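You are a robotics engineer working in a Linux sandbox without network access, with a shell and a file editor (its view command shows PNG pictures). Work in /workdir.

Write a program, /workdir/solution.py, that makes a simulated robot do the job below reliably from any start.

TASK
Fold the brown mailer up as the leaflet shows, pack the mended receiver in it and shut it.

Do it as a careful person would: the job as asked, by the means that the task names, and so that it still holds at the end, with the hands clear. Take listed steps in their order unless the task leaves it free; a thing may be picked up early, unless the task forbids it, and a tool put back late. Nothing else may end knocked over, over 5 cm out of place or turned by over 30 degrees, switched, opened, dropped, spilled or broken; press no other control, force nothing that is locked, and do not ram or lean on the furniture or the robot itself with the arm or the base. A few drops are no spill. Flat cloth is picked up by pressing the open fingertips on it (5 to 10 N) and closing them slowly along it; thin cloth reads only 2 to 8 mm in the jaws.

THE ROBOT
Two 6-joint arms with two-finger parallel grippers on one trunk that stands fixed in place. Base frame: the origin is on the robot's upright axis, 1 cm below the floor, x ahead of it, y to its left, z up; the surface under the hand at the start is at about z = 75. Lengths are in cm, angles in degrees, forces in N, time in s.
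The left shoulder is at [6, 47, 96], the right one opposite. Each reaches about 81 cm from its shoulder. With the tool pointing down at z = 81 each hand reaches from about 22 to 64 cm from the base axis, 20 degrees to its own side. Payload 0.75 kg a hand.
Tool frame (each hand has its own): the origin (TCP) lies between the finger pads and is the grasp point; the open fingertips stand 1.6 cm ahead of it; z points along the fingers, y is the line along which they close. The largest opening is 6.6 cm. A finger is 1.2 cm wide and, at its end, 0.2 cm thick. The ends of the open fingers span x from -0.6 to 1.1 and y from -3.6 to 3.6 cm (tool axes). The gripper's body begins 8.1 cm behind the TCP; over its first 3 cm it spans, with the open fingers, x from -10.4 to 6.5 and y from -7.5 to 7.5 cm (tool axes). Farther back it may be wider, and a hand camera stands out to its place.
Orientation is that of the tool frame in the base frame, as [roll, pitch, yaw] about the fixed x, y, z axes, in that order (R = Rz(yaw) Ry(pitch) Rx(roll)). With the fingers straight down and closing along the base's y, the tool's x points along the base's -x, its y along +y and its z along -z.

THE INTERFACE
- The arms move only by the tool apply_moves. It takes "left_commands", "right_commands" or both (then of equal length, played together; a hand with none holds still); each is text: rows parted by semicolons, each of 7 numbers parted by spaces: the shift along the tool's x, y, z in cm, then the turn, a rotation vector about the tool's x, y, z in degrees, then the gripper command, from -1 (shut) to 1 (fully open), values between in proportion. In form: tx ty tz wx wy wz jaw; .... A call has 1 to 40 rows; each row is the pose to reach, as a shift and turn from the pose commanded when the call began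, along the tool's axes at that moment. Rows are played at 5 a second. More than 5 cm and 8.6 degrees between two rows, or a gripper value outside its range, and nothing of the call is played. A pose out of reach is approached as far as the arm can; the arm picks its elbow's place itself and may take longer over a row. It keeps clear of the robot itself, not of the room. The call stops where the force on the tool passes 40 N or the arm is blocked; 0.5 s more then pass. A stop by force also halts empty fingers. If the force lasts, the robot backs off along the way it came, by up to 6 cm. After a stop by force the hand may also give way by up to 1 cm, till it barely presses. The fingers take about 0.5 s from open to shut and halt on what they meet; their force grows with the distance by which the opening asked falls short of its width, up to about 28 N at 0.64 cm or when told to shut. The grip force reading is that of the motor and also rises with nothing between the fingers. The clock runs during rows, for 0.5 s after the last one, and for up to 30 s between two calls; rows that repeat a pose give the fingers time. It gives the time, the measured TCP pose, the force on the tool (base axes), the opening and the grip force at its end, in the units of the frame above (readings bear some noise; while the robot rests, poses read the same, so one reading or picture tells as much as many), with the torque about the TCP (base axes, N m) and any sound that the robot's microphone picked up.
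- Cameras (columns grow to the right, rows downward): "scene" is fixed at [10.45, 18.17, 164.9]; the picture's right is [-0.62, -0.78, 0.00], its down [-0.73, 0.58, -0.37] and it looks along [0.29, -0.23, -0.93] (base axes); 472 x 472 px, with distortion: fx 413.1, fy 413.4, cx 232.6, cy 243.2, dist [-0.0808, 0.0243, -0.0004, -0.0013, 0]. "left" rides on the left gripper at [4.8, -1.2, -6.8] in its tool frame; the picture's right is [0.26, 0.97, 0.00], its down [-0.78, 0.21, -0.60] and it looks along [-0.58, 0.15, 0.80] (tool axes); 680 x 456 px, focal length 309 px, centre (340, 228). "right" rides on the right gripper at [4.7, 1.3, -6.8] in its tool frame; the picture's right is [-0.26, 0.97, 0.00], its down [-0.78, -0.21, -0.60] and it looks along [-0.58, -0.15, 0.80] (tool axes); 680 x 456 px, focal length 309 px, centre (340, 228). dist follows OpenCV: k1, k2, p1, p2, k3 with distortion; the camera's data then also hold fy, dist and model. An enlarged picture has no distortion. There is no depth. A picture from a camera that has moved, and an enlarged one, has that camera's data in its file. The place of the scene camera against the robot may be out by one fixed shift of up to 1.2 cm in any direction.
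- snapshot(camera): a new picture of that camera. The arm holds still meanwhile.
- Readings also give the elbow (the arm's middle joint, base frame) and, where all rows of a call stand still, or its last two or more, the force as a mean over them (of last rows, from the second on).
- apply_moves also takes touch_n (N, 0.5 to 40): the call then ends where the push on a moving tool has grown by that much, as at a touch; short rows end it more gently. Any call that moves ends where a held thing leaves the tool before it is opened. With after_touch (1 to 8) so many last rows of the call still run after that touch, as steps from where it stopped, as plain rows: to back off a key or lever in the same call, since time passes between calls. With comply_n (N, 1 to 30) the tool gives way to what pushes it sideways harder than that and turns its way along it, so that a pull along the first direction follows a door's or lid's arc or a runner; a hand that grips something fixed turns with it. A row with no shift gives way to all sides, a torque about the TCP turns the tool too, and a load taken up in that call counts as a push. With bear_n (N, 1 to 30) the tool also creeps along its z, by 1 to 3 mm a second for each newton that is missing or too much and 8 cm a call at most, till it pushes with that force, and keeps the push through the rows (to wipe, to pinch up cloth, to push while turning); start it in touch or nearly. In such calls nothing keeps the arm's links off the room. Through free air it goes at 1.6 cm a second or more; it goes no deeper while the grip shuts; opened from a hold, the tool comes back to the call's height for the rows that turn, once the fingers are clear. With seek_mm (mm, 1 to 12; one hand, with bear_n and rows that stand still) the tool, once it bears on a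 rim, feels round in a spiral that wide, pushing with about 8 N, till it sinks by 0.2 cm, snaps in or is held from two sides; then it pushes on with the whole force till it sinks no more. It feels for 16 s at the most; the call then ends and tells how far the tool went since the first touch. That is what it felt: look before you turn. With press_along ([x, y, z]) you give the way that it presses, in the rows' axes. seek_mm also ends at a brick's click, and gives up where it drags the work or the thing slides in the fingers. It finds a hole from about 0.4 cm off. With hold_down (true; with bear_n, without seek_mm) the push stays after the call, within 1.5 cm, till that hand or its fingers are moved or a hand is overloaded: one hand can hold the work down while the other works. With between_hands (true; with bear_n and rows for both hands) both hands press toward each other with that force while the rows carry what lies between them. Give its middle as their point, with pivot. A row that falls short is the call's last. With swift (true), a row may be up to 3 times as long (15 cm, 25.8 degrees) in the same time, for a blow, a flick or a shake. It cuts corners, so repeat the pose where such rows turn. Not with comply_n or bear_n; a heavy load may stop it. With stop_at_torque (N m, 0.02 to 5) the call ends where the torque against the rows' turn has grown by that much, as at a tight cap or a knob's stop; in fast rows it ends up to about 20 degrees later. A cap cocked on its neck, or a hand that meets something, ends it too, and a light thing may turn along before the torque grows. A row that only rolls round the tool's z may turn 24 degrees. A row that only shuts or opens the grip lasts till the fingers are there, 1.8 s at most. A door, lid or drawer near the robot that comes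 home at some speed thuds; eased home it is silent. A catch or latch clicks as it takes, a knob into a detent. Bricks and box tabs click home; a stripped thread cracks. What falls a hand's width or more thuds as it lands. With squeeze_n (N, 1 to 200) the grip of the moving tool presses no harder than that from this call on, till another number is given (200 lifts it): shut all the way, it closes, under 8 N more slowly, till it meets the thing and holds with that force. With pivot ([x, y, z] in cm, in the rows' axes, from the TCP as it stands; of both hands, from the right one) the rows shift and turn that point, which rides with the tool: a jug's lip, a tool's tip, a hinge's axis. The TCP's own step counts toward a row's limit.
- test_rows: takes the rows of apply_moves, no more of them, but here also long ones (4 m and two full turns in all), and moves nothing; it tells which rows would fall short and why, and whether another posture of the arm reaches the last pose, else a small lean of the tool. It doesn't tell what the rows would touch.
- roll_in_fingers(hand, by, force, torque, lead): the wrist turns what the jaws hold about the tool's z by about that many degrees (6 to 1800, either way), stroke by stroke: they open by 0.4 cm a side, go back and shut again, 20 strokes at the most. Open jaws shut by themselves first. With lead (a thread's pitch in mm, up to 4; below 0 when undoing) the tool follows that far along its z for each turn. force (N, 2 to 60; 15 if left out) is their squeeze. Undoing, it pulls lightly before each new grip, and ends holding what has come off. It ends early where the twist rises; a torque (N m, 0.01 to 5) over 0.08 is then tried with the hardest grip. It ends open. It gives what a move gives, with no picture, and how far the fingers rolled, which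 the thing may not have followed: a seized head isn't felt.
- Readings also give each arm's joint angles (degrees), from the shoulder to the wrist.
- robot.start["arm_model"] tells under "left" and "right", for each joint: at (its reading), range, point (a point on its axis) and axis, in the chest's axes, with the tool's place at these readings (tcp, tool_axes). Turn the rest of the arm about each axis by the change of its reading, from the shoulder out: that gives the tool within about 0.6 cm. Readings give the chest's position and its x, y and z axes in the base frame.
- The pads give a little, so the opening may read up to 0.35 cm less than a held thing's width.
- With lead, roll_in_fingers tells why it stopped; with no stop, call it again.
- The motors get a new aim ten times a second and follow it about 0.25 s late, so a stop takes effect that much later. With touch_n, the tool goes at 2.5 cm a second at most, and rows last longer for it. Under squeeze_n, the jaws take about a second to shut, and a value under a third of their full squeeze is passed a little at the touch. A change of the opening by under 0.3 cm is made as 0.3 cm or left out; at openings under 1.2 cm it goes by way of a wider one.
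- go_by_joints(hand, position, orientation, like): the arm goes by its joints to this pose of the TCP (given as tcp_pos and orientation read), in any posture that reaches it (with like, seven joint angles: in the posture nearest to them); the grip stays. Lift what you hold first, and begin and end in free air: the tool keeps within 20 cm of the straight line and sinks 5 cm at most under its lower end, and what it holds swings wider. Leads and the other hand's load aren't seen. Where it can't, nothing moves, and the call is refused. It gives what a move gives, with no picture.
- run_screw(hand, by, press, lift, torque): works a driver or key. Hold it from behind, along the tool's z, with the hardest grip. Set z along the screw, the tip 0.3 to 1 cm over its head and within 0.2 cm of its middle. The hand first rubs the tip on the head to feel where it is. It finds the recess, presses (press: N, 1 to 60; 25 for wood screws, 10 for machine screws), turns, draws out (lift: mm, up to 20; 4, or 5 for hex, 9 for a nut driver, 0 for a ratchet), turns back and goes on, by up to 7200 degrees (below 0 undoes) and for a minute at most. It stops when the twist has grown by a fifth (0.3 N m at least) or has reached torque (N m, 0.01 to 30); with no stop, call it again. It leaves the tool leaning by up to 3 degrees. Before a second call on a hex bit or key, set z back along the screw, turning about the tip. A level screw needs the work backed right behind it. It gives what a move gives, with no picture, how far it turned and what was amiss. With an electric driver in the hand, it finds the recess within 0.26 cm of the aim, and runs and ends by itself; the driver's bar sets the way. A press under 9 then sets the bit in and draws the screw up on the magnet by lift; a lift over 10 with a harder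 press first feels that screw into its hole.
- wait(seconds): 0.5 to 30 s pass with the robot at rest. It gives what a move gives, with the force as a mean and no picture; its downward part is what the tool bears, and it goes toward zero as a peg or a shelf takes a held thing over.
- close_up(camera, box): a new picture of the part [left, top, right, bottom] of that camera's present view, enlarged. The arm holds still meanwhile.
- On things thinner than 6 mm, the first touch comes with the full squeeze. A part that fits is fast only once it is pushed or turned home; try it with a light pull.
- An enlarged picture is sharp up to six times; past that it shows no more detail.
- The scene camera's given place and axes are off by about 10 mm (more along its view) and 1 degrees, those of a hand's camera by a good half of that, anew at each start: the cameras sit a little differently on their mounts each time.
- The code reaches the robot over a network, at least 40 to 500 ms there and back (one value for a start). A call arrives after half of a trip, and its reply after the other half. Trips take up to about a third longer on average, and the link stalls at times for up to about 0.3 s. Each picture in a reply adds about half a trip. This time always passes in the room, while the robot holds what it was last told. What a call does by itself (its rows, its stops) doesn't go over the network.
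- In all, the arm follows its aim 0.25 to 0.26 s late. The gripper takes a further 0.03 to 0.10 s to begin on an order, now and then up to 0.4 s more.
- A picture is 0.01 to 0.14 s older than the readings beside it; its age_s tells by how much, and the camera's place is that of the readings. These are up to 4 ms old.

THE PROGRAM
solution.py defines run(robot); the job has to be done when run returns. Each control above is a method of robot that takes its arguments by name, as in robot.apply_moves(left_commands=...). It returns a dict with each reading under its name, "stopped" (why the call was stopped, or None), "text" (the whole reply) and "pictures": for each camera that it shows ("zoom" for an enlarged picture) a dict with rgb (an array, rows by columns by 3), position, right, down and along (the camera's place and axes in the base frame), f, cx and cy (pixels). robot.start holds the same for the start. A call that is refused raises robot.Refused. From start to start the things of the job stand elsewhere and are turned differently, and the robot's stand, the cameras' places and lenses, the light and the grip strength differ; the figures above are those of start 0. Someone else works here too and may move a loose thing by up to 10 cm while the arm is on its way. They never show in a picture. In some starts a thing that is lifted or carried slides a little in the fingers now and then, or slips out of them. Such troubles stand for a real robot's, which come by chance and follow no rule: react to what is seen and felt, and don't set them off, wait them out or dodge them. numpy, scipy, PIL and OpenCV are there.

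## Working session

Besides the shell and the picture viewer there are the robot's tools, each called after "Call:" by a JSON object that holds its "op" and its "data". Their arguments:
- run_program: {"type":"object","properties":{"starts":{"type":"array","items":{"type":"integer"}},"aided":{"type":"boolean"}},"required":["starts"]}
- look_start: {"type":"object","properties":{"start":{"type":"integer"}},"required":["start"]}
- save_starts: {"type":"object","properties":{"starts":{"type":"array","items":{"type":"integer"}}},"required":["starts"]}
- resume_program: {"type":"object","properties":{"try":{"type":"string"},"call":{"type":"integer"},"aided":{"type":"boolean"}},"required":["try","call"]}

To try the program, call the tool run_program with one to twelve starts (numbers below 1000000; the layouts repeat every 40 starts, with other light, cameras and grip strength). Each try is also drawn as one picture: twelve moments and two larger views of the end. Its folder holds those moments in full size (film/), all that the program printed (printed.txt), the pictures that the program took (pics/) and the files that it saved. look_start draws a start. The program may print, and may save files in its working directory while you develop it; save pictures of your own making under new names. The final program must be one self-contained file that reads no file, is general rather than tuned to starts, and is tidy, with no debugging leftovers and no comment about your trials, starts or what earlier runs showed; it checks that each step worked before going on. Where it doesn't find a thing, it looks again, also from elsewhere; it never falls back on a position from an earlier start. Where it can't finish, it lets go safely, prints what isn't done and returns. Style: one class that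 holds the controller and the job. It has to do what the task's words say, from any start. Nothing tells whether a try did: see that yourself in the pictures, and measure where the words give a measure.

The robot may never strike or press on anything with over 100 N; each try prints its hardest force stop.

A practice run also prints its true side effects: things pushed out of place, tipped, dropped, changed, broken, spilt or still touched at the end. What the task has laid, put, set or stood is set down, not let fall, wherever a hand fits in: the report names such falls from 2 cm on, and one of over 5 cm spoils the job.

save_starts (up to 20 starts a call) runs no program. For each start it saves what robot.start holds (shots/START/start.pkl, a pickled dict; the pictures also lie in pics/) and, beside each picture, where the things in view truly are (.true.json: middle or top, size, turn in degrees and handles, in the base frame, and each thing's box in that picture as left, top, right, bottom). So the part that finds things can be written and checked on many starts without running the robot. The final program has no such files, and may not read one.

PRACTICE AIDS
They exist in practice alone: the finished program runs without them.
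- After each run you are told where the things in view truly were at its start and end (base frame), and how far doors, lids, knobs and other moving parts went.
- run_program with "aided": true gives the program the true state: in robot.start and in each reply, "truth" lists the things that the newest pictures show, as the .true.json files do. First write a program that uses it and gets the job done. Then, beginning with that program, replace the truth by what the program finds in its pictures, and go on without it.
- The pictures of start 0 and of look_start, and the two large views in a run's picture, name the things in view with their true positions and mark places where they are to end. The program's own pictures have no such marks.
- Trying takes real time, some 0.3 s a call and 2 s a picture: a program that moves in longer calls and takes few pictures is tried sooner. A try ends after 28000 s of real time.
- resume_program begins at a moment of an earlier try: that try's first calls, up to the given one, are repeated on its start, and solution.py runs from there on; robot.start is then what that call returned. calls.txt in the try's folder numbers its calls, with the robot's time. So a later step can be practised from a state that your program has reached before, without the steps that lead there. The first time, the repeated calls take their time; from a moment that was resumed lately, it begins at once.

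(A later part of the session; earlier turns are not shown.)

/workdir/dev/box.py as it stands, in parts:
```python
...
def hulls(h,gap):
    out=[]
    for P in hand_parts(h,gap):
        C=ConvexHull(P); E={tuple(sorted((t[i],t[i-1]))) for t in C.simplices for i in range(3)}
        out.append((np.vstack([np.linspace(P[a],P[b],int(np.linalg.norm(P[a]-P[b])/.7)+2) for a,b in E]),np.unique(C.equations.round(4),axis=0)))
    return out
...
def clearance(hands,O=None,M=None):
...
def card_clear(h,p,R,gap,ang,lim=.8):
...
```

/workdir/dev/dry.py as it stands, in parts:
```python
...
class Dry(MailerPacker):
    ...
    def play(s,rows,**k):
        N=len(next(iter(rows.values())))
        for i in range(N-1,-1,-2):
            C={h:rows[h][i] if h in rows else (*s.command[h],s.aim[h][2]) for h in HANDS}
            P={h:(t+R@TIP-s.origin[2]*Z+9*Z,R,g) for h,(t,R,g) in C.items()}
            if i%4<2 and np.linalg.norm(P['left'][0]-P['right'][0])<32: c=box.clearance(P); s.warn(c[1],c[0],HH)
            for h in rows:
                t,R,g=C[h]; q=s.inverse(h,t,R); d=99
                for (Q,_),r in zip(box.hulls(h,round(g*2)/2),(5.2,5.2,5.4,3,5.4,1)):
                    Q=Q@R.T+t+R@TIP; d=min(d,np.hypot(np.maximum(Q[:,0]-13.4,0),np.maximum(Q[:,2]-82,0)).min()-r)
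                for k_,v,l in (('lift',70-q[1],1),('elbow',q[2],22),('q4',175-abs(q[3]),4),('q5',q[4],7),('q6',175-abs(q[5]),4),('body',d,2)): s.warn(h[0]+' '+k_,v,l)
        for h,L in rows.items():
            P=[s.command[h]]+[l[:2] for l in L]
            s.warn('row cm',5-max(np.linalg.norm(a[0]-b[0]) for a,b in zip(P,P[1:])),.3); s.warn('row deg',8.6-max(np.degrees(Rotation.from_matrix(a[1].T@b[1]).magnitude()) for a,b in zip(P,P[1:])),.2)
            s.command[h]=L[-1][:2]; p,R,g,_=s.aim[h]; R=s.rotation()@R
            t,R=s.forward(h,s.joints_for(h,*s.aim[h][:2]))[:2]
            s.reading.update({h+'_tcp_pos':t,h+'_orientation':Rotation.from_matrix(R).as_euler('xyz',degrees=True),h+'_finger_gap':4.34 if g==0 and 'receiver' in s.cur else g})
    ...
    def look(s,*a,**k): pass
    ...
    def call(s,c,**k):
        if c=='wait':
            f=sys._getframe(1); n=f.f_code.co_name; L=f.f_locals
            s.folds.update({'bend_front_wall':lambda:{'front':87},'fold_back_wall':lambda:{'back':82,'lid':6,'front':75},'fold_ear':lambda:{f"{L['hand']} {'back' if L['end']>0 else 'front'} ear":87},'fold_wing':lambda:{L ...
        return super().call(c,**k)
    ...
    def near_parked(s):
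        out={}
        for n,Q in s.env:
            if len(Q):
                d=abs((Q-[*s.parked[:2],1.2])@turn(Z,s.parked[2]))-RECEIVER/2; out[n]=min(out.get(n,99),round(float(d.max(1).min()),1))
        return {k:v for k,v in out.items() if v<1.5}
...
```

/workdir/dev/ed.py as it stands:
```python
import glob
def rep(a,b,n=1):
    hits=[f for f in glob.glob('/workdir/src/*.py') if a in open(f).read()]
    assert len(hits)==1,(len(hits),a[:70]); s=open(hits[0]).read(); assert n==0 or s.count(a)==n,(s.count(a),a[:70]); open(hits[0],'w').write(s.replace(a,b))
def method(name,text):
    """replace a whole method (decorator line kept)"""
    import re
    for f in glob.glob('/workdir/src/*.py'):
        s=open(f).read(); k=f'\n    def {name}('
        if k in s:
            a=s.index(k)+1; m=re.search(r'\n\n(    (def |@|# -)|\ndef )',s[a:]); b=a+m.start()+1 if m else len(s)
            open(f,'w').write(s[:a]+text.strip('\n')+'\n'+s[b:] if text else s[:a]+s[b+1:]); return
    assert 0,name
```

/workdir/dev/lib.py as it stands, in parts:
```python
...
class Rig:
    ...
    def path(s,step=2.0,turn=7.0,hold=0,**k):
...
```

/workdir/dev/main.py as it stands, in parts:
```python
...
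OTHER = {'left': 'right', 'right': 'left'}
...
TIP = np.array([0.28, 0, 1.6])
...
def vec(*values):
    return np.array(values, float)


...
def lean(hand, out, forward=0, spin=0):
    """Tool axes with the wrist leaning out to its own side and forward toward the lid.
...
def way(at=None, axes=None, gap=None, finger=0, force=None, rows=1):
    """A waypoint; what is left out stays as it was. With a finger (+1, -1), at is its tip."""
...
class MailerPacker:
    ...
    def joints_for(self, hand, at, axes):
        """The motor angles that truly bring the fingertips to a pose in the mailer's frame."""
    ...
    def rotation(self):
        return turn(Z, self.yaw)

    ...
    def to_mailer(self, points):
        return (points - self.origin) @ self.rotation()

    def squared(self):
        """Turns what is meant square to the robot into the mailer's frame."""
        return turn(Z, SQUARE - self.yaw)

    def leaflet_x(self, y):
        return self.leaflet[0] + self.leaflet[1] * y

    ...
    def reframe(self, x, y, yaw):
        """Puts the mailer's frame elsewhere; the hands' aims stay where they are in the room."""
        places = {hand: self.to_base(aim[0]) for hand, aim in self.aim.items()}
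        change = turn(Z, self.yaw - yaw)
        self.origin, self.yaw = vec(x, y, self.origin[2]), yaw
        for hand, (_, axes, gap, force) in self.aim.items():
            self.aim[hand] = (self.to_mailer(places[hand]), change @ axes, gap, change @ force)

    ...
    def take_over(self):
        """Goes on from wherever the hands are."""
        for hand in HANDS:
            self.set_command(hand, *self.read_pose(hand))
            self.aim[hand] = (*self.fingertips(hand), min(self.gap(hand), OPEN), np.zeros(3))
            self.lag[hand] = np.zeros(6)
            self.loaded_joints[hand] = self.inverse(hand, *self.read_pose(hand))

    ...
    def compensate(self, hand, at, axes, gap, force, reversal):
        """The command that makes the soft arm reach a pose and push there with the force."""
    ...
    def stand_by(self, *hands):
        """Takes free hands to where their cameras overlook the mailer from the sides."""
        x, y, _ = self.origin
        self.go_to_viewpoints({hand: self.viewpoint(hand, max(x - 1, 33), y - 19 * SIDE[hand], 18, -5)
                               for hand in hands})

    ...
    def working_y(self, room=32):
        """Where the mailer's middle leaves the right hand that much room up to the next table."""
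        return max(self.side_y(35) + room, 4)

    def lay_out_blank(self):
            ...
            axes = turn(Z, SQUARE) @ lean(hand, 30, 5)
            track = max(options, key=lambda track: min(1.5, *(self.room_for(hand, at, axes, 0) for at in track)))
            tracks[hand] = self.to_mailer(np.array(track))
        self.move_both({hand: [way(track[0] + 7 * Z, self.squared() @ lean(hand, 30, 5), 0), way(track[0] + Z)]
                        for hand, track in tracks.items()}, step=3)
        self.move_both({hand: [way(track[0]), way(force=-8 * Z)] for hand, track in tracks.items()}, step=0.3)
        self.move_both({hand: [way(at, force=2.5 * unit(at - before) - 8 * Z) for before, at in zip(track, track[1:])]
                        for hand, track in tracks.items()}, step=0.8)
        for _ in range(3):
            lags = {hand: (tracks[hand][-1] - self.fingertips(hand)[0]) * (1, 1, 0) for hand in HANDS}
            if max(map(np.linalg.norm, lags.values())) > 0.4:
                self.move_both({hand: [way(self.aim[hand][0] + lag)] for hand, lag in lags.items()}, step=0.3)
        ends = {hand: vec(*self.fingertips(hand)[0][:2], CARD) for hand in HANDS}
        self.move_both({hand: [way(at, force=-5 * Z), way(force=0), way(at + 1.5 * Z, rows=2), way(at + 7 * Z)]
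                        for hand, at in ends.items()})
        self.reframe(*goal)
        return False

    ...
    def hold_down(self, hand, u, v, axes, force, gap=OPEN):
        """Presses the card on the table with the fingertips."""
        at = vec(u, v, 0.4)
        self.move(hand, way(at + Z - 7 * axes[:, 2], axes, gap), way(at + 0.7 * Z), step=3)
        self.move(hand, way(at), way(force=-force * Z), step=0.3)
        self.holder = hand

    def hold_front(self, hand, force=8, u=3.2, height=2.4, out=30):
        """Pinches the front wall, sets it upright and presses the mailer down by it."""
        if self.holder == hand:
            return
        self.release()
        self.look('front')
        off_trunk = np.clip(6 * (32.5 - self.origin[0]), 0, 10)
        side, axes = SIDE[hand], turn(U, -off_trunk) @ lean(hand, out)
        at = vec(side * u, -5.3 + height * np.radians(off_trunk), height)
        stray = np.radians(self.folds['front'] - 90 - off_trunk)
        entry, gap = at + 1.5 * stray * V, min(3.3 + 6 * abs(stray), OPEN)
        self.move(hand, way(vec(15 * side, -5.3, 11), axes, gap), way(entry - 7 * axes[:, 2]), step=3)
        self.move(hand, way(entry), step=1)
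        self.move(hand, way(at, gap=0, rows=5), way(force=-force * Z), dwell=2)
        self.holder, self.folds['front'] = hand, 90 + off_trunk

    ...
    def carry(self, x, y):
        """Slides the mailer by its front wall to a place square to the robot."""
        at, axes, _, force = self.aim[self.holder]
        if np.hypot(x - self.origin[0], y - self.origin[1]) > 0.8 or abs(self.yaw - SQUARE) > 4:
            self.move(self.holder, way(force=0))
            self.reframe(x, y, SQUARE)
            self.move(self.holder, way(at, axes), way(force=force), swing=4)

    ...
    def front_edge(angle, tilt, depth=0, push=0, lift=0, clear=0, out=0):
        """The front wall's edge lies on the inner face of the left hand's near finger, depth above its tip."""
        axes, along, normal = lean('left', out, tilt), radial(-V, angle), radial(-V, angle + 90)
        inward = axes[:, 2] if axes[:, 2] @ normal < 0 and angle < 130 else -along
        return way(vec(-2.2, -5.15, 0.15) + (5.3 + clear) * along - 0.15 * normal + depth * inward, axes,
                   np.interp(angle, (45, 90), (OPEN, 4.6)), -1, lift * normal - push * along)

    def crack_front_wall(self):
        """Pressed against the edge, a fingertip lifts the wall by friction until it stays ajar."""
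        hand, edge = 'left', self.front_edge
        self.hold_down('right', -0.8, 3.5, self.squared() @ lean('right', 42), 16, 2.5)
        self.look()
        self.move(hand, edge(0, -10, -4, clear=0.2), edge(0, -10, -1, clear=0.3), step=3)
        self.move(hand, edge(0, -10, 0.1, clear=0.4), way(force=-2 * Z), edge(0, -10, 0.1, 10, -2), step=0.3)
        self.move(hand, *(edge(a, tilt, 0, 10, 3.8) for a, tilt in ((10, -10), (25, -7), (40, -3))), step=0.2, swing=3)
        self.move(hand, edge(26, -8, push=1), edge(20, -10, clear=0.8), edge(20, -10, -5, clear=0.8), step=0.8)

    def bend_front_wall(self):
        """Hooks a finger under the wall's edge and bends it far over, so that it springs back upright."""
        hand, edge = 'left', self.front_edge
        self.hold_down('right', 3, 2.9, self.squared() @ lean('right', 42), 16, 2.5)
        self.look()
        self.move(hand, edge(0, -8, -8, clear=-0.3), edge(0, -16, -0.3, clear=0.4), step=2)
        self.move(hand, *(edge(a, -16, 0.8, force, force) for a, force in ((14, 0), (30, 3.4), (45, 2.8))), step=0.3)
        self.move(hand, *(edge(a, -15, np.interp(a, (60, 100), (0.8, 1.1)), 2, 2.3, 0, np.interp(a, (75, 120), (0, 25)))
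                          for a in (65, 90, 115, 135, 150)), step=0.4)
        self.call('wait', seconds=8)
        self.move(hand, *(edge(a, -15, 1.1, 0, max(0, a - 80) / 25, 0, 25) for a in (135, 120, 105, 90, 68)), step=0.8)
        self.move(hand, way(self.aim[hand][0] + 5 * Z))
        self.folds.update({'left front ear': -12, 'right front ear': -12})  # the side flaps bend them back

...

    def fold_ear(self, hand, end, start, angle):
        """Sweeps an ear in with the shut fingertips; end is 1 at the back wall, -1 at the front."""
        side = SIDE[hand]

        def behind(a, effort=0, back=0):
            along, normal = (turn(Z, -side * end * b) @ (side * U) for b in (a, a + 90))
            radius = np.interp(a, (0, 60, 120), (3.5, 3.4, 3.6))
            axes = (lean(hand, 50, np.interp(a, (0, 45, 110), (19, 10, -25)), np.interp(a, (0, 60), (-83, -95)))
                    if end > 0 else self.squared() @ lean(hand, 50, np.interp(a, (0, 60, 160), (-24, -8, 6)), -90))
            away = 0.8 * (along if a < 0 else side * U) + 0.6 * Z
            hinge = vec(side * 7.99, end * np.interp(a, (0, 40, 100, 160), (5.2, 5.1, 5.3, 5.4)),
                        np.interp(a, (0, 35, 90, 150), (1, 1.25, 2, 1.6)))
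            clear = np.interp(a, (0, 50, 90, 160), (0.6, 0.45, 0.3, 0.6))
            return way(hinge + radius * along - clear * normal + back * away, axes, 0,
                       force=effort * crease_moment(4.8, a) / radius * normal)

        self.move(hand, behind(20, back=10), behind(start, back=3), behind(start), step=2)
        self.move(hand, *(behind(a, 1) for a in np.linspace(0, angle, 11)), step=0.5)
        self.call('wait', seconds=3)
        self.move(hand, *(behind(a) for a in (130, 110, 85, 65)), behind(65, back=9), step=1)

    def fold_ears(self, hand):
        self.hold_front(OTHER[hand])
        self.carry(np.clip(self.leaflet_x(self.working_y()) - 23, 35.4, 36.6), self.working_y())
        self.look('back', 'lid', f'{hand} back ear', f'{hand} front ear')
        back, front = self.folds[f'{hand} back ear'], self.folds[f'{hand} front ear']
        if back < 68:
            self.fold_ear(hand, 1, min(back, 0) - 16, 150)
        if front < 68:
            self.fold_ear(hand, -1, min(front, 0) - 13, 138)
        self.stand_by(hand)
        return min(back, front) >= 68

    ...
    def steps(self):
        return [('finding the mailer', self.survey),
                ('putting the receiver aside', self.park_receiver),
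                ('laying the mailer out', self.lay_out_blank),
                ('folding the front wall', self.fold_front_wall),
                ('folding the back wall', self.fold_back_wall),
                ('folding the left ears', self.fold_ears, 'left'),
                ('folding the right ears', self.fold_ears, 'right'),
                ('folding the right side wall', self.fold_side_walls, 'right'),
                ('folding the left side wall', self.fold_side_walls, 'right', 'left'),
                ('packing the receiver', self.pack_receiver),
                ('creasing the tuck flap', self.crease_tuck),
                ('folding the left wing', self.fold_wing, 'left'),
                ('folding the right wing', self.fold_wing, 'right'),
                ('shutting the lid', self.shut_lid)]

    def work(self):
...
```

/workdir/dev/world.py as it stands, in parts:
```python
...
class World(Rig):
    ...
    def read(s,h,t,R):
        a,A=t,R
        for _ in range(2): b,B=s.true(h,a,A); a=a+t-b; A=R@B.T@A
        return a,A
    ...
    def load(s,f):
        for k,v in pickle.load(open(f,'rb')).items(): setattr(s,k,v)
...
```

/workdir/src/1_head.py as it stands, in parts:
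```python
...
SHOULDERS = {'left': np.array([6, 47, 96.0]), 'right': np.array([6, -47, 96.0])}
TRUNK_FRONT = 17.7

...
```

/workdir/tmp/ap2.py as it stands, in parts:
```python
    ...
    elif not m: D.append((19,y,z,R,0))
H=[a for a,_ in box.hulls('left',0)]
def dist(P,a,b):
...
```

Call:
{"op": "run_program", "data": {"starts": [2], "aided": true}}

```text
start 2: the program ran to its end; ended at 42 s after 251 calls; force stops 0; side effects: none; picture: runs/102_start2/film.png
truly, at the start (base frame, cm): brown mailer middle [37.4, 8.4, 74.5], turned -57.0 degrees; mended receiver middle [48.1, -15.7, 75.5], turned 80.0 degrees; brown mailer inside top [37.7, 8.6, 74.6], turned -57.0 degrees; brown mailer right front ear middle [36.5, -4.3, 74.5], turned to -0.0 degrees (shut 90.0, open 0.0); brown mailer right wall top middle [45.0, -3.3, 74.5], turned to -0.0 degrees (shut 90.0, open 0.0); brown mailer right outer wall middle [43.3, -0.8, 74.5], turned to -0.0 degrees (shut 90.0, open 0.0); brown mailer right inner wall middle [46.5, -5.7, 74.5], turned to -0.0 degrees (shut 90.0, open 0.0); brown mailer front wall middle [30.8, 4.2, 74.5], turned to 0.0 degrees (shut 90.0, open 0.0); brown mailer left back ear middle [38.2, 21.2, 74.5], turned to 0.0 degrees (shut 90.0, open 0.0); brown mailer left wall top middle [29.8, 20.2, 74.5], turned to -0.0 degrees (shut 90.0, open 0.0); brown mailer left outer wall middle [31.4, 17.7, 74.5], turned to -0.0 degrees (shut 90.0, open 0.0); brown mailer left inner wall middle [28.2, 22.6, 74.5], turned to -0.0 degrees (shut 90.0, open 0.0); brown mailer left lid wing middle [45.4, 24.5, 74.5], turned to 0.0 degrees (shut 90.0, open 0.0); brown mailer back wall middle [43.9, 12.7, 74.5], turned to -0.0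 degrees (shut 90.0, open 0.0); brown mailer left front ear middle [25.4, 12.8, 74.5], turned to -0.0 degrees (shut 90.0, open 0.0); brown mailer right back ear middle [49.3, 4.0, 74.5], turned to 0.0 degrees (shut 90.0, open 0.0)
truly, at the end (base frame, cm): brown mailer middle [37.4, 8.4, 74.5], turned -57.0 degrees; mended receiver middle [48.1, -15.7, 75.5], turned 80.0 degrees; brown mailer inside top [37.7, 8.6, 74.6], turned -57.0 degrees; brown mailer left back ear middle [38.2, 21.2, 74.5], turned to 0.0 degrees (shut 90.0, open 0.0); brown mailer left lid wing middle [45.4, 24.5, 74.5], turned to 0.0 degrees (shut 90.0, open 0.0); brown mailer left inner wall middle [28.2, 22.6, 74.5], turned to -0.0 degrees (shut 90.0, open 0.0); brown mailer left wall top middle [29.8, 20.2, 74.5], turned to -0.0 degrees (shut 90.0, open 0.0); brown mailer left outer wall middle [31.4, 17.7, 74.5], turned to -0.0 degrees (shut 90.0, open 0.0); brown mailer back wall middle [43.9, 12.7, 74.5], turned to -0.0 degrees (shut 90.0, open 0.0); racing wheel middle [31.1, -42.3, 77.9], turned -3.0 degrees; brown mailer lid middle [50.3, 16.8, 74.5], turned to -0.0 degrees (shut 90.0, open 0.0); racing wheel middle [39.5, -42.7, 77.9], turned -3.0 degrees; brown mailer right front ear middle [36.5, -4.3, 74.5], turned to -0.0 degrees (shut 90.0, open 0.0); brown mailer left front ear middle [25.4, 12.8, 74.5], turned to -0.0 degrees (shut 90.0, open 0.0); brown mailer right inner wall middle [46.5, -5.7, 74.5], turned to -0.0 degrees (shut 90.0, open 0.0); brown mailer right wall top middle [45.0, -3.3, 74.5], turned to -0.0 degrees (shut 90.0, open 0.0)
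truly, parts that move: brown mailer right front ear turns from 90 (shut) to 0 (open) degrees: -0 at the start, -0 to -0 on the way, -0 at the end; brown mailer right wall top turns from 90 (shut) to 0 (open) degrees: -0 at the start, -0 to -0 on the way, -0 at the end; brown mailer right outer wall turns from 90 (shut) to 0 (open) degrees: -0 at the start, -0 to -0 on the way, -0 at the end; brown mailer right inner wall turns from 90 (shut) to 0 (open) degrees: -0 at the start, -0 to -0 on the way, -0 at the end; brown mailer front wall turns from 90 (shut) to 0 (open) degrees: 0 at the start, 0 to 0 on the way, 0 at the end; brown mailer left back ear turns from 90 (shut) to 0 (open) degrees: 0 at the start, 0 to 0 on the way, 0 at the end; brown mailer left wall top turns from 90 (shut) to 0 (open) degrees: -0 at the start, -0 to -0 on the way, -0 at the end; brown mailer left outer wall turns from 90 (shut) to 0 (open) degrees: -0 at the start, -0 to -0 on the way, -0 at the end
The receiver is packed and the mailer is shut.
```

```bash
cd /workdir && cat > tmp/ap3.py <<'E'
import sys; sys.path.insert(0,'/workdir/dev')
from main import *
import pickle,re,box,collections
L=pickle.load(open('runs/102_start2/probe.pkl','rb'))
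D=[]; C=collections.Counter()
for A,B,t in L:
    ms=[(int(a),b) for a,b in re.findall(r'\(row (\d+): ([^;]*)',t)]
    C[min(ms)[1][:30] if ms else 'free']+=1
    if ms and 'other arm' in min(ms)[1] and min(ms)[0]>1:
        k=min(ms)[0]-1; f=lambda S,k:(S[k][0],S[k][1],(S[k][2]+1)*3.3)
        D.append([{'left':f(A,j),'right':f(B,j)} for j in (k-1,k)])
print(C); by=collections.defaultdict(list)
for a,b in D:
    c=box.clearance(a); by['/'.join(sorted(c[1].split()[1].split('/')))].append(round(float(c[0]),1))
for k,v in by.items(): print(k,sorted(v))
pickle.dump(D,open('tmp/hh.pkl','wb'))
print(L[3][2][:700])
E
python3 tmp/ap3.py
```

```text
Counter({'free': 187, 'the arm would meet the other a': 31, 'joint 2 at its end (1 is at th': 27})
dummy/dummy [-2.0, -1.8, -1.8, -1.7, -1.7, -1.4, -1.0, -0.4, -0.0]
dummy/f+ [-1.6, -1.1]
dummy/rail [-1.1, -0.9, 0.0, 0.1, 0.1, 0.3, 0.4]
dummy/f- [-1.7, -1.6]
f+/rail [-1.3, -0.5, 0.3]
body/dummy [-2.6, -0.0, 0.3, 0.9, 1.6, 2.0]
rail/rail [-1.3, -0.1]
every row is in reach
```

```bash
cd /workdir && V=2 ./lg 100/20 10 13; grep -h "hold_front" runs/100_*/log.txt runs/09[5-9]_*/log.txt | grep -o 'g0\.[0-9]' | sort | uniq -c
```

```text
#### runs/100_start20
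== 10 creasing the tuck flap n286 clock750 real702
 look 288 at[37.7 4 73.2 -89.6] err[-.1 -.1 -.3 .4] FW=90/? 1s
  289 hold_front r[0 0 .1]g3.3
  290 hold_front r[0 0 0]g3.3
  291 hold_front r[-.1 -.1 .1]g0.2
 look 292 at[37.7 3.9 73.2 -89.2] err[0 -.1 -.3 .8] LID=4/5 tk=-2/? 0s
  294 crease_tuck l[0 .1 0]g3.5
  295 crease_tuck l[.1 .2 0]g0.2
  296 crease_tuck l[.1 -.4 .1]g0.2 tk=106 lw=-18
  297 crease_tuck l[.1 -.1 .1]g2.0 lw=-6
  298 travel l[-.1 .1 -.1]g6.6
 look 299 at[37.6 3.9 73.2 -90.6] err[-.1 0 -.3 -.6] LID=4/6 tk=56/? 0s
== 11 folding the left wing n299 clock794 real763
 look 299 at[37.6 3.8 73.2 -89.8] err[-.1 -.1 -.3 .2] lw=-6/? LID=4/6 0s
  300 fold_wing l[0 .1 -.1]g0.0
  301 fold_wing l[-.4 .7 .2]g0.0 LID=2 tk=57 lw=153
  303 fold_wing l[-.1 -.2 .1]g0.0 LID=5
  304 travel l[.1 -.1 0]g6.6
 look 305 at[37.4 3.7 73.2 -89.8] err[-.2 -.1 -.3 .2] lw=88/? LID=3/5 0s
== 12 folding the right wing n305 clock823 real811
  306 release r[.1 .1 .1]g3.6 lw=89
  307 withdraw r[-.1 0 0]g3.6
  308 travel r[.1 0 -0]g6.6
 look 310 at[37.4 3.7 73.2 -90] err[-.2 -.1 -.3 0] FW=90/? 1s
  311 hold_front l[0 .1 -.1]g3.3
  312 hold_front l[0 .2 .1]g3.3
  313 hold_front l[.1 .2 0]g0.2
 look 314 at[37.4 3.7 73.2 -89.6] err[-.3 0 -.3 .4] tilt1 LID=4/6 rw=2/? 0s
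  315 fold_wing r[-.2 0 .1]g0.0
  316 fold_wing r[1.6 1.9 .1]g0.0 LID=20 rw=42
  318 fold_wing r[-.1 -.1 .2]g0.0 LID=9 rw=22
  319 travel r[0 0 -0]g6.6
 look 320 at[37.4 3.4 73.2 -97.6] err[.4 -.1 -.3 -4.6] LID=10/9 rw=0/22 0s
  321 fold_wing r[0 -.1 0]g0.0
 !! 322 ['right hand out of reach, approached as far as the arm can: row 24 (row 24: joint 4 at its end (1 is at the sho']
 TROUBLE 324 RuntimeError: a pose was out of reach ['fold_wing', 'move']
  327 let_go l[0 -.1 .1]g2.2 LID=6 rw=63
  328 withdraw l[.1 -.2 .1]g2.2
  329 travel l[0 .2 -.1]g6.6
  330 let_go r[0 0 .1]g2.0
  331 withdraw r[0 0 .3]g2.0
  332 travel r[-.1 0 -0]g6.6
 look 334 at[38.8 4.7 73.2 -86.8] err[.6 0 -.3 -.8] FW=82/? 1s
  335 hold_front l[.1 .1 -.1]g4.1
  336 hold_front l[-.1 .1 0]g4.1
  337 hold_front l[0 0 -.1]g0.2
 look 338 at[38.6 4.6 73.2 -87] err[-.2 -.1 -.3 1] LID=5/6 rw=64/? 0s
  339 fold_wing r[0 0 0]g0.0
  340 fold_wing r[0 0 .3]g0.0 LID=1 rw=140
  342 fold_wing r[0 0 .1]g0.0 LID=4
  343 travel r[-.2 0 .2]g6.6
 look 344 at[38.5 4.7 73.2 -86.8] err[-.2 -.1 -.3 .2] LID=1/4 rw=80/? 0s
== 13 shutting the lid n344 clock948 real973
  345 release l[-.1 -.1 -.1]g3.6 rw=82
  346 withdraw l[0 -.2 -0]g3.6
  347 travel l[-.1 0 -.1]g6.6
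 look 349 at[38.6 4.6 73.2 -87.4] err[-.2 -.1 -.3 -.4] LID=2/? tk=57/57 1s
  350 lower_lid r[.1 0 0]g6.6
  351 lower_lid l[-.1 -.2 -.1]g6.0
  352 lower_lid l[.1 -.2 -.3]g3.6 LID=69 tk=119 rw=88
  353 lower_lid l[-.3 .1 -.3]g5.6 LID=91 tk=88
  354 lower_lid l[.1 .1 .2]g5.6
  355 travel l[-.1 -.2 -.1]g6.6 r[0 0 -.1]g6.6
 look 357 at[38.6 4.8 73.2 -86.6] err[-.2 0 -.3 .4] LID=92/91 tk=78/? 1s
  358 travel l[-.1 .1 0]g6.6
  359 press_lid l[-.3 -.1 -.5]g6.6
  360 press_lid l[.2 0 .2]g6.6
  361 travel l[-.1 -.1 -.1]g6.6 r[0 .1 -0]g6.6
 look 363 at[38.6 4.7 73.2 -86.6] err[-.2 -.1 -.3 .4] LID=92/91 tk=85/? 1s
END n363 clock1003 real1016 FW=89 BW=91 LID=91 tk=88 lfe=89 lbe=89 lw=89 lO=90 lT=90 lI=89 rfe=89 rbe=89 rw=89 rO=90 rT=92 rI=87
     65 g0.2
```

```bash
cd /workdir && cat > tmp/e.py <<'E'
import sys; sys.path.insert(0,'/workdir/dev')
from ed import *
rep("    def fold_ear(self, hand, end, start, angle):","    def sweep_ear(self, hand, end, start, angle):")
method('fold_ears','''
    def fold_ear(self, hand, wall):
        """The hand needs room up to the trunk for a front ear, and up to the leaflet for a back ear."""
        name, y = f'{hand} {wall} ear', self.working_y()
        self.hold_front(OTHER[hand])
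        self.carry(38.5 if wall == 'front' else np.clip(self.leaflet_x(y) - 23, 35, 38.5), y)
        self.look('back', 'lid', f'{hand} back ear', f'{hand} front ear')
        if self.folds[name] > 68:
            return True
        if wall == 'front':
            self.sweep_ear(hand, -1, min(self.folds[name], 0) - 13, 138)
        else:
            self.sweep_ear(hand, 1, min(self.folds[name], 0) - 16, 150)
        self.stand_by(hand)
        return False
''')
rep("""                ('folding the left ears', self.fold_ears, 'left'),
                ('folding the right ears', self.fold_ears, 'right'),
""","""                ('folding the left back ear', self.fold_ear, 'left', 'back'),
                ('folding the left front ear', self.fold_ear, 'left', 'front'),
                ('folding the right front ear', self.fold_ear, 'right', 'front'),
                ('folding the right back ear', self.fold_ear, 'right', 'back'),
""")
rep("{'left front ear': -12, 'right front ear': -12}","{'left front ear': -18, 'right front ear': -18}")
rep("""        for _ in range(3):
            # Rocking""","""        for _ in range(4):
            # Rocking""")
rep("self.hold_down('right', -0.8, 3.5, self.squared() @ lean('right', 42), 16, 2.5)","self.hold_down('right', -0.8, 3.5, self.squared() @ lean('right', 48, 14), 16, 2.5)")
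rep("self.hold_down('right', 3, 2.9, self.squared() @ lean('right', 42), 16, 2.5)","self.hold_down('right', 3, 2.9, self.squared() @ lean('right', 46, 6), 16, 2.5)")
rep("def hold_front(self, hand, force=8, u=3.2, height=2.4, out=30):","def hold_front(self, hand, force=8, u=3.2, height=2.7, out=36):")
E
python3 tmp/e.py; cat > dryall <<'E'
#!/bin/bash
cd /workdir; ./build dev ""
cat > tmp/dryrun.py <<'F'
import sys; sys.path.insert(0,'/workdir/dev')
import os; os.environ['OMP_NUM_THREADS']=os.environ['OPENBLAS_NUM_THREADS']='1'
from dry import *
import multiprocessing,io,contextlib
P=(32,10,-80)
CASES=[(59.7,-20.8,P,(47,-15,30),.06,3),(61.3,-22,P,(38,-10,130),0,1),(67,-21,P,(49,-2,60),0,8),(59.4,-20.7,P,(49,-4,10),0,12),(63,-38,P,(36,-33,60),-.03,16),(63,-33,P,(48,-16,80),0,2),(58.6,-19.8,P,(29,-19,60),0,5),(66.5,-25,P,(57,-18,30),-.09,20),(67.8,-29.5,P,(52,-8,30),.11,33),(59,-19.8,P,(45,-10,130),.08,33),(59,-19.8,P,(32,-17,100),-.05,20)]
def one(c):
    g=Dry(*c); b=io.StringIO()
    with contextlib.redirect_stdout(b): g.work()
    return g.out,g.near_parked(),b.getvalue()
if __name__=='__main__':
    out={}
    for c,(o,n,t) in zip(CASES,multiprocessing.Pool(2).map(one,CASES)):
        if n or 'is shut' not in t: print(c,n,t)
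        for k,v in o.items(): out.setdefault(k,[]).append(v)
    by={}
    for (a,b,c),v in out.items():
        if '/' in c: c='/'.join(sorted(c.split()[1].split('/')))
        d=by.setdefault((a.split(' ',2)[-1],b if len(sys.argv)>1 else b.split(':')[0]),{}); d[c]=min(d.get(c,99),min(v))
    for (a,b),v in sorted(by.items()):
        if len(sys.argv)==1 or sys.argv[1] in a+b: print(a,b,'; '.join(f'{k} {x}' for k,x in v.items()))
F
python3 tmp/dryrun.py "$@"
E
chmod +x dryall; sed -i "s/'fold_ear':lambda/'sweep_ear':lambda/" dev/dry.py; time ./dryall
```

```text
(61.3, -22, (32, 10, -80), (38, -10, 130), 0, 1) {'folding the right back ear': 1.1} The receiver is packed and the mailer is shut.

(67, -21, (32, 10, -80), (49, -2, 60), 0, 8) {'folding the right back ear': 1.4} The receiver is packed and the mailer is shut.

(66.5, -25, (32, 10, -80), (57, -18, 30), -0.09, 20) {'folding the right back ear': 1.0} The receiver is packed and the mailer is shut.

(67.8, -29.5, (32, 10, -80), (52, -8, 30), 0.11, 33) {'folding the right back ear': 1.3} The receiver is packed and the mailer is shut.

back wall carry l body -0.4
back wall crack_back_wall r body 0.1
back wall hold_down r body 0.3
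back wall hold_front r body 0.1
back wall release l body 0.0; r body 0.1
front wall bend_front_wall l body 0.2; dummy/f+ 1.6; dummy/dummy 1.2; dummy/rail 1.7
front wall crack_front_wall dummy/rail -1.9; dummy/f+ -1.0; l body 1.7
left back ear carry r body 1.5
left back ear hold_front r body -0.4
left side wall latch_side_wall dummy/rail 1.2
lid press_lid dummy/rail 1.4; body/dummy 2.1
lid travel dummy/rail 1.5; body/dummy 1.8
mailer out lay_out_blank r body -0.6
receiver pack_receiver r body 1.4
receiver receiver_inside dummy/dummy 1.0
receiver aside pick_receiver r wheels -0.6
right front ear sweep_ear r body 2.0
right side wall latch_side_wall dummy/rail 0.7
real	0m43.388s
user	1m14.745s
sys	0m0.846s
```

```bash
cd /workdir && sed -i "s/box.hulls('left',0)/box.hulls('left',6.5)/; /^Ls=/d; /^print(sorted((round/d" tmp/ap2.py && python3 tmp/ap2.py | sed 's/np.float64//g' | cut -c1-700
```

```text
[16.6 82.9  1.4  1.4  0.5  1. ] 0.47 0.15
[16.6 82.8  1.4  1.4  0.5  1. ] 0.47 0.15
[16.6 82.8  1.4  1.4  0.5  1. ] 0.47 0.15
[((-0.2), 0), ((-0.1), 3), ((0.2), 3), ((0.0), 0), ((-0.2), 0), ((-0.2), 0), ((0.1), 0), ((0.1), 0), ((-0.1), 0), ((-0.2), 3), ((-0.2), 0), ((-0.1), 0), ((-0.3), 0), ((0.3), 0), ((-0.2), 1), ((0.3), 0), ((-0.0), 3), ((-0.3), 0), ((-0.2), 0), ((-0.1), 0), ((-0.1), 0), ((0.5), 0), ((0.0), 1), ((0.1), 0), ((0.2), 3), ((0.0), 1), ((-0.1), 1), ((-0.1), 1), ((0.1), 2), ((0.1), 2), ((0.3), 1), ((0.4), 1), ((0.2), 1), ((-0.1), 2), ((0.1), 1), ((-0.0), 1), ((0.3), 1), ((-0.1), 1)]
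two boxes
[18.  83.9 12.7 86.6 -0.2] 0.75 0.23
[18.  83.8 10.6 89.  -0.2] 0.78 0.23
[18.  83.8 10.5 88.8 -0.2] 0.78 0.23
[(-0.1, 0), (-0.4, 3), (-0.4, 3), (0.2, 0), (0.0, 0), (-0.1, 0), (0.2, 0), (0.1, 3), (-0.0, 0), (-0.8, 3), (-0.1, 1), (0.1, 0), (-0.1, 0), (0.4, 0), (-0.0, 1), (-0.2, 3), (-0.7, 3), (-0.1, 0), (-0.2, 3), (-0.1, 0), (0.1, 0), (0.7, 0), (0.0, 1), (0.1, 0), (-0.5, 3), (0.0, 1), (0.1, 1), (0.1, 1), (0.1, 2), (0.2, 2), (0.2, 1), (0.3, 1), (0.3, 1), (-0.0, 2), (0.0, 1), (0.2, 1), (0.3, 1), (0.0, 1)]
```

```bash
cd /workdir && sed -i "s/(S\[k\]\[2\]+1)\*3.3/6.5/" tmp/ap3.py && python3 tmp/ap3.py | head -9; python3 - <<'E'
s=open('/workdir/dev/dry.py').read()
s=s.replace("zip(box.hulls(h,round(g*2)/2),(5.2,5.2,5.4,3,5.4,1))","zip(box.hulls(h,6.5),(1.4,1.4,1.4,.5,1.4,1))").replace("Q[:,0]-13.4","Q[:,0]-16.6").replace("Q[:,2]-82,","Q[:,2]-82.8,").replace("('body',d,2)","('body',d,1.5)")
s=s.replace("+9*Z,R,g) for h","+9*Z,R,6.5) for h")
open('/workdir/dev/dry.py','w').write(s)
E
sed -i 's/^TRUNK_FRONT = 17.7/TRUNK_FRONT = 18/' src/1_head.py; ./dryall
```

```text
Counter({'free': 187, 'the arm would meet the other a': 31, 'joint 2 at its end (1 is at th': 27})
dummy/dummy [-2.0, -1.8, -1.8, -1.7, -1.7, -1.4, -1.0, -0.4, -0.0]
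dummy/f+ [-1.6, -1.0]
dummy/rail [-1.3, -1.1, -0.9, 0.0, 0.1, 0.1, 0.3, 0.4]
f+/rail [-1.3, -1.2, -0.5, -0.0]
body/dummy [-2.6, -0.0, 0.3, 0.9, 1.6, 2.0]
rail/rail [-1.3]
dummy/f- [-1.7]
every row is in reach
(61.3, -22, (32, 10, -80), (38, -10, 130), 0, 1) {'folding the right back ear': 1.1} The receiver is packed and the mailer is shut.

(67, -21, (32, 10, -80), (49, -2, 60), 0, 8) {'folding the right back ear': 1.4} The receiver is packed and the mailer is shut.

(66.5, -25, (32, 10, -80), (57, -18, 30), -0.09, 20) {'folding the right back ear': 1.0} The receiver is packed and the mailer is shut.

(67.8, -29.5, (32, 10, -80), (52, -8, 30), 0.11, 33) {'folding the right back ear': 1.3} The receiver is packed and the mailer is shut.

back wall carry l body 0.5
back wall crack_back_wall dummy/f- 2.0; r body 1.0
back wall hold_down r body 1.1
back wall hold_front r body 0.9
back wall release l body 1.0; r body 1.0
front wall bend_front_wall dummy/f+ 1.6; dummy/dummy 1.2; l body 0.9; dummy/rail 1.7
front wall crack_front_wall dummy/rail -1.9; dummy/f+ -1.0
left back ear hold_front r body 0.3
left side wall latch_side_wall dummy/rail 1.2
lid press_lid dummy/rail 1.4; body/dummy 2.1
lid travel dummy/rail 1.5; body/dummy 1.8
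mailer out lay_out_blank r body 0.1
receiver receiver_inside dummy/dummy 1.0
receiver aside pick_receiver r wheels -0.6
right front ear sweep_ear r body 1.2
right side wall latch_side_wall dummy/rail 0.7
```

```bash
cd /workdir && cat > tmp/t.py <<'E'
import sys; sys.path.insert(0,'/workdir/dev')
from dry import *
E=pickle.load(open('dev/errs.pkl','rb'))
def cmd(g,h,w):
    at,axes,gap,f=w['pose']; g.lag[h]=np.zeros(6); t,R,_=g.compensate(h,at,axes,gap,np.zeros(3) if f is None else f,0); return (t+R@TIP-65*Z,R,6.5)
def test(fn,poses):
    out=[]
    for e in E:
      for pose in poses:
        g=Dry(60,-24,0,0,0,e); g.take_over(); g.reframe(*pose)
        for l,r in fn(g): out.append((*box.clearance({'left':cmd(g,'left',l),'right':cmd(g,'right',r)}),e,pose))
    return min(out)
if __name__=='__main__':
  for u,v,o,f,sp in ((-.8,3.5,42,0,0),(-.8,3.5,48,14,0),(-.8,3.5,55,0,0),(-.8,3.5,42,0,-30),(-.8,3.5,42,10,-45),(-.8,3.5,40,20,-90),(-.8,3.5,30,25,-60),(1.5,3.5,42,10,-30),(-.8,6,42,10,-30)):
    fn=lambda g:[(g.front_edge(a,t,0,10,3.8),way(vec(u,v,.4),g.squared()@lean('right',o,f,sp),2.5,force=vec(0,-8,-16))) for a,t in((10,-10),(40,-3))]
    print(u,v,o,f,sp,test(fn,[(38.5,7,-90),(35.4,8,-122),(34,9,-135)]))
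E
python3 tmp/t.py
```

```text
-0.8 3.5 42 0 0 (np.float64(-2.208022911204983), 'left rail/dummy', 20, (38.5, 7, -90))
-0.8 3.5 48 14 0 (np.float64(-1.713647531424245), 'left rail/dummy', 16, (38.5, 7, -90))
-0.8 3.5 55 0 0 (np.float64(-2.2172296756865855), 'right dummy/dummy', 8, (38.5, 7, -90))
-0.8 3.5 42 0 -30 (np.float64(-2.0411501485112176), 'left rail/dummy', 33, (38.5, 7, -90))
-0.8 3.5 42 10 -45 (np.float64(-2.0229978507636814), 'left f+/dummy', 16, (38.5, 7, -90))
-0.8 3.5 40 20 -90 (np.float64(-1.345172692070868), 'left f+/rail', 16, (38.5, 7, -90))
-0.8 3.5 30 25 -60 (np.float64(-1.3453325195418682), 'left f+/rail', 33, (34, 9, -135))
1.5 3.5 42 10 -30 (np.float64(-1.5439920456869398), 'left rail/dummy', 33, (38.5, 7, -90))
-0.8 6 42 10 -30 (np.float64(-1.9360620403136988), 'left f+/dummy', 33, (38.5, 7, -90))
```

```bash
cd /workdir && cat > tmp/t2.py <<'E'
import sys; sys.path.insert(0,'/workdir/tmp')
from t import *
g=Dry(60,-24,0,0,0,None); g.take_over(); g.reframe(38.5,7,-90)
for h,w in (('left',g.front_edge(10,-10,0,10,3.8)),('left',g.front_edge(40,-3,0,10,3.8)),('right',way(vec(-.8,3.5,.4),lean('right',42),2.5,force=vec(0,-8,-16)))):
    p,R,_=cmd(g,h,w); print(h,w['pose'][0].round(1),g.to_mailer(p+65*Z).round(1),(g.rotation().T@R)[:,2],w['pose'][1][:,2])
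for u,v,o,f,sp,lo,br in ((-.8,3.5,42,0,0,12,8),(-.8,3.5,42,0,0,20,8),(-.8,3.5,45,25,0,0,8),(-.8,3.5,45,35,0,0,8),(-.8,3.5,45,25,0,10,8),(-.8,3.5,45,25,0,10,5),(-.8,3.5,35,35,-45,0,8),(-.8,3.5,45,35,-30,0,8),(-.8,3.5,45,30,-45,8,8)):
    fn=lambda g:[(g.front_edge(a,t,0,10,3.8,0,lo),way(vec(u,v,.4),g.squared()@lean('right',o,f,sp),2.5,force=vec(0,-br,-16))) for a,t in((10,-10),(40,-3))]
    g.reframe(38.5,10,-90); q=g.joints_for('right',*fn(g)[0][1]['pose'][:2])
    print(u,v,o,f,sp,lo,br,test(fn,[(38.5,7,-90),(35.4,8,-122),(34,9,-135)]),q.round())
E
python3 tmp/t2.py
```

```text
left [-2.2 -7.1  1.5] [-3.4 -2.6  3.3] [ 0.03  0.22 -0.98] [ 0.    0.17 -0.98]
left [-2.2 -6.   3.6] [-3.7 -1.6  4.8] [ 0.04  0.1  -0.99] [ 0.    0.05 -1.  ]
right [-0.8  3.5  0.4] [-2.7 -4.1 -1.9] [-0.62 -0.14 -0.77] [-0.67 -0.   -0.74]
-0.8 3.5 42 0 0 12 8 (np.float64(-1.3679345379268133), 'right dummy/dummy', 8, (38.5, 7, -90)) [ 50.  63.  52.  44.  38. -68.]
-0.8 3.5 42 0 0 20 8 (np.float64(-1.075853182948597), 'right dummy/dummy', 33, (38.5, 7, -90)) [ 50.  63.  52.  44.  38. -68.]
-0.8 3.5 45 25 0 0 8 (np.float64(-2.2415410556231485), 'left rail/dummy', 3, (38.5, 7, -90)) [ 46.  82.  17.  48.  69. -65.]
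-0.8 3.5 45 35 0 0 8 (np.float64(-2.0435867566744825), 'left f+/dummy', 33, (35.4, 8, -122)) [ 44.  82.  17.  52.  77. -68.]
-0.8 3.5 45 25 0 10 8 (np.float64(-1.5631794660681813), 'left rail/dummy', 2, (35.4, 8, -122)) [ 46.  82.  17.  48.  69. -65.]
-0.8 3.5 45 25 0 10 5 (np.float64(-0.775140727265164), 'right dummy/f+', 33, (38.5, 7, -90)) [ 46.  82.  17.  48.  69. -65.]
-0.8 3.5 35 35 -45 0 8 (np.float64(-1.3489570094274175), 'left f+/rail', 5, (34, 9, -135)) [45. 81. 17. 45. 84. -5.]
-0.8 3.5 45 35 -30 0 8 (np.float64(-1.5242655950554802), 'left f+/dummy', 33, (38.5, 7, -90)) [ 44.  82.  17.  52.  77. -38.]
-0.8 3.5 45 30 -45 8 8 (np.float64(-0.3617607079788203), 'left f-/f+', 16, (38.5, 7, -90)) [ 45.  82.  17.  50.  73. -20.]
```

```bash
cd /workdir && cat > tmp/t2.py <<'E'
import sys; sys.path.insert(0,'/workdir/tmp')
from t import *
for pose in ((37.5,7,-105),(37,7,-112),(36.5,7,-120),(34.5,9,-130)):
  for u,v,o,f,sp,lo,br in ((-.8,3.5,42,0,0,0,8),(-.8,3.5,48,0,0,0,8),(-.8,3.5,48,0,0,4,7)):
    fn=lambda g:[(g.front_edge(a,t,0,10,l,0,lo),way(vec(u,v,.4),g.squared()@lean('right',o,f,sp),2.5,force=vec(0,-br,-16))) for a,t,l in((0,-10,-2),(10,-10,3.8),(40,-3,3.8))]
    print(u,v,o,f,sp,lo,br,test(fn,[pose]))
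E
python3 tmp/t2.py; grep -h "look.*FW=-\?[0-9]/0" runs/09[5-9]*/log.txt runs/100*/log.txt | cut -c1-80
```

```text
-0.8 3.5 42 0 0 0 8 (np.float64(-2.1397048324794934), 'left dummy/dummy', 12, (37.5, 7, -105))
-0.8 3.5 48 0 0 0 8 (np.float64(-2.153311034420236), 'left dummy/dummy', 12, (37.5, 7, -105))
-0.8 3.5 48 0 0 4 7 (np.float64(-1.9491627673842942), 'left dummy/dummy', 33, (37.5, 7, -105))
-0.8 3.5 42 0 0 0 8 (np.float64(-2.2284550736882025), 'left dummy/dummy', 33, (37, 7, -112))
-0.8 3.5 48 0 0 0 8 (np.float64(-2.064171932741411), 'left dummy/dummy', 33, (37, 7, -112))
-0.8 3.5 48 0 0 4 7 (np.float64(-1.5484103008867827), 'left dummy/dummy', 33, (37, 7, -112))
-0.8 3.5 42 0 0 0 8 (np.float64(-1.8580520813441477), 'left rail/dummy', 2, (36.5, 7, -120))
-0.8 3.5 48 0 0 0 8 (np.float64(-1.5896913893458826), 'right dummy/dummy', 33, (36.5, 7, -120))
-0.8 3.5 48 0 0 4 7 (np.float64(-0.8405426134258924), 'right dummy/dummy', 33, (36.5, 7, -120))
-0.8 3.5 42 0 0 0 8 (np.float64(-1.798286385174988), 'left rail/dummy', 2, (34.5, 9, -130))
-0.8 3.5 48 0 0 0 8 (np.float64(-0.8541237382500562), 'right dummy/rail', 2, (34.5, 9, -130))
-0.8 3.5 48 0 0 4 7 (np.float64(-0.3816810754797979), 'right dummy/rail', 2, (34.5, 9, -130))
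  look 107 at[  36.4   10.7   73.5 -119.8] err[ 0.4  0.2 -0.3  0.2] FW=0/0 0s
  look 82 at[ 38.9   7.1  74.5 -88.6] err[-0.1 -0.1 -0.3 -0.6] FW=-3/0 0s
  look 104 at[ 38.5  11.7  72.9 -92.3] err[ 0.4 -0.4 -0.3 -0.3] FW=-4/0 0s
  look 96 at[  35.9    9.9   73.5 -120.6] err[ 0.4  0.2 -0.2  0.4] FW=-0/0 1s
  look 97 at[  35.4   10.9   74.6 -122.4] err[ 0.3  0.2 -0.1 -0.4] FW=-2/0 1s
  look 117 at[  35.6   10.9   74.6 -124.2] err[ 0.4  0.2 -0.1 -0.2] FW=0/0 1s
  look 86 at[  37.4    5.9   74.6 -112.6] err[-0.4  0.  -0.3  0.4] FW=-0/0 1s
  look 100 at[  37.1    6.7   74.1 -107.8] err[ 0.1 -0.4 -0.3  0.2] FW=-2/0 1s
  look 104 at[  35.6   12.2   73.  -128.6] err[ 0.2 -0.1 -0.1  0.4] FW=0/0 1s
  look 88 at[ 38.6  12.4  73.  -93.1] err[ 0.6 -0.3 -0.3 -0.1] FW=-2/0 1s
  look 97 at[  35.4   10.9   74.6 -122.4] err[ 0.3  0.2 -0.1 -0.4] FW=-0/0 1s
  look 97 at[  35.3   10.9   74.6 -122.4] err[ 0.2  0.2 -0.1 -0.4] FW=-2/0 1s
  look 96 at[  35.4    7.7   74.6 -121.7] err[ 0.3  0.  -0.1 -0.7] FW=-1/0 1s
  look 86 at[  37.     6.3   74.7 -112.2] err[-0.5  0.2 -0.3 -0.2] FW=-3/0 1s
  look 120 at[  37.     6.8   74.1 -108.6] err[ 0.1 -0.4 -0.3  0.4] FW=-3/0 1s
  look 87 at[ 38.7   7.4  73.2 -89.4] err[-0.3  0.  -0.3 -0.4] FW=-5/0 1s
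  look 92 at[ 38.5   7.2  73.7 -89.2] err[ 0.7 -0.1 -0.1 -0.2] FW=-4/0 1s
  look 103 at[  35.9    9.4   73.  -126.4] err[ 0.1  0.  -0.  -0.4] FW=1/0 1s
```

```bash
cd /workdir && cat > tmp/t2.py <<'E'
import sys; sys.path.insert(0,'/workdir/tmp')
from t import *
for u,v,o,f,sp,lo,br in ((-.8,3.5,50,0,0,20,8),(0,3.5,50,0,0,20,8),(0,3.5,50,0,0,25,8),(0,3.5,54,0,0,18,8),(0,3.5,50,0,-15,20,8),(0,3.5,50,-8,0,20,8)):
    fn=lambda g:[(g.front_edge(a,t,0,10,l,0,lo),way(vec(u,v,.4),g.squared()@lean('right',o,f,sp),2.5,force=vec(0,-br,-16))) for a,t,l in((0,-10,-2),(10,-10,3.8),(40,-3,3.8))]
    g=Dry(60,-24,0,0,0,None); g.take_over(); g.reframe(38.5,10,-90); q=g.joints_for('right',*fn(g)[0][1]['pose'][:2])
    print(u,v,o,f,sp,lo,br,test(fn,[(38.5,7,-90),(36.5,7,-115)]),q.round(),box.card_clear('right',vec(u,v,.4),lean('right',o,f,sp),2.5,{},2))
E
python3 tmp/t2.py
```

```text
-0.8 3.5 50 0 0 20 8 (np.float64(-1.123709067496387), 'right dummy/dummy', 33, (38.5, 7, -90)) [ 49.  62.  59.  64.  34. -89.] base/f-@0.2:-0.19 base/f+@0.2:-0.18 BW/f-@0.4:-0.09 table/f+@0:0.02 table/f-@0:0.02 RO/cam@7.9:0.58 table/cam@0:1.16 base/cam@6.8:1.62 BW/cam@6.6:1.87
0 3.5 50 0 0 20 8 (np.float64(-0.6763295888012042), 'right dummy/dummy', 33, (38.5, 7, -90)) [ 48.  61.  62.  66.  34. -91.] base/f+@0.2:-0.19 base/f-@0.2:-0.18 BW/f-@0.3:-0.09 table/f+@0:0.02 table/f-@0:0.02 RO/cam@7.8:0.63 table/cam@0:1.16
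0 3.5 50 0 0 25 8 (np.float64(0.2869495800511732), 'right dummy/dummy', 33, (38.5, 7, -90)) [ 48.  61.  62.  66.  34. -91.] base/f+@0.2:-0.19 base/f-@0.2:-0.18 BW/f-@0.3:-0.09 table/f+@0:0.02 table/f-@0:0.02 RO/cam@7.8:0.63 table/cam@0:1.16
0 3.5 54 0 0 18 8 (np.float64(-0.3198838107321187), 'left dummy/dummy', 33, (38.5, 7, -90)) [  48.   61.   64.   76.   34. -102.] base/f+@0.2:-0.19 base/f-@0.2:-0.19 BW/f-@0.4:-0.1 table/f+@0:-0.0 table/f-@0:-0.0 RO/cam@8.6:0.16 table/cam@0:0.42 RT/cam@10.9:1.84 base/cam@6.6:1.87
0 3.5 50 0 -15 20 8 (np.float64(-0.7116620358278745), 'right dummy/dummy', 33, (38.5, 7, -90)) [ 48.  61.  62.  66.  34. -81.] base/f-@0.7:-0.2 table/f-@0:-0.17 BW/f-@0.9:-0.12 base/f+@-0.1:-0.05 table/f+@0:0.19 RO/cam@7.8:0.63 table/cam@0:1.27
0 3.5 50 -8 0 20 8 (np.float64(-0.7371478203468467), 'right dummy/dummy', 33, (38.5, 7, -90)) [ 50.  59.  67.  71.  26. -96.] base/f+@0.0:-0.17 base/f-@0.0:-0.12 table/f+@0:-0.07 BW/f-@0.3:-0.01 table/f-@0:0.09 RO/cam@8.1:0.52 table/cam@0:1.0 base/cam@6.6:1.82
```

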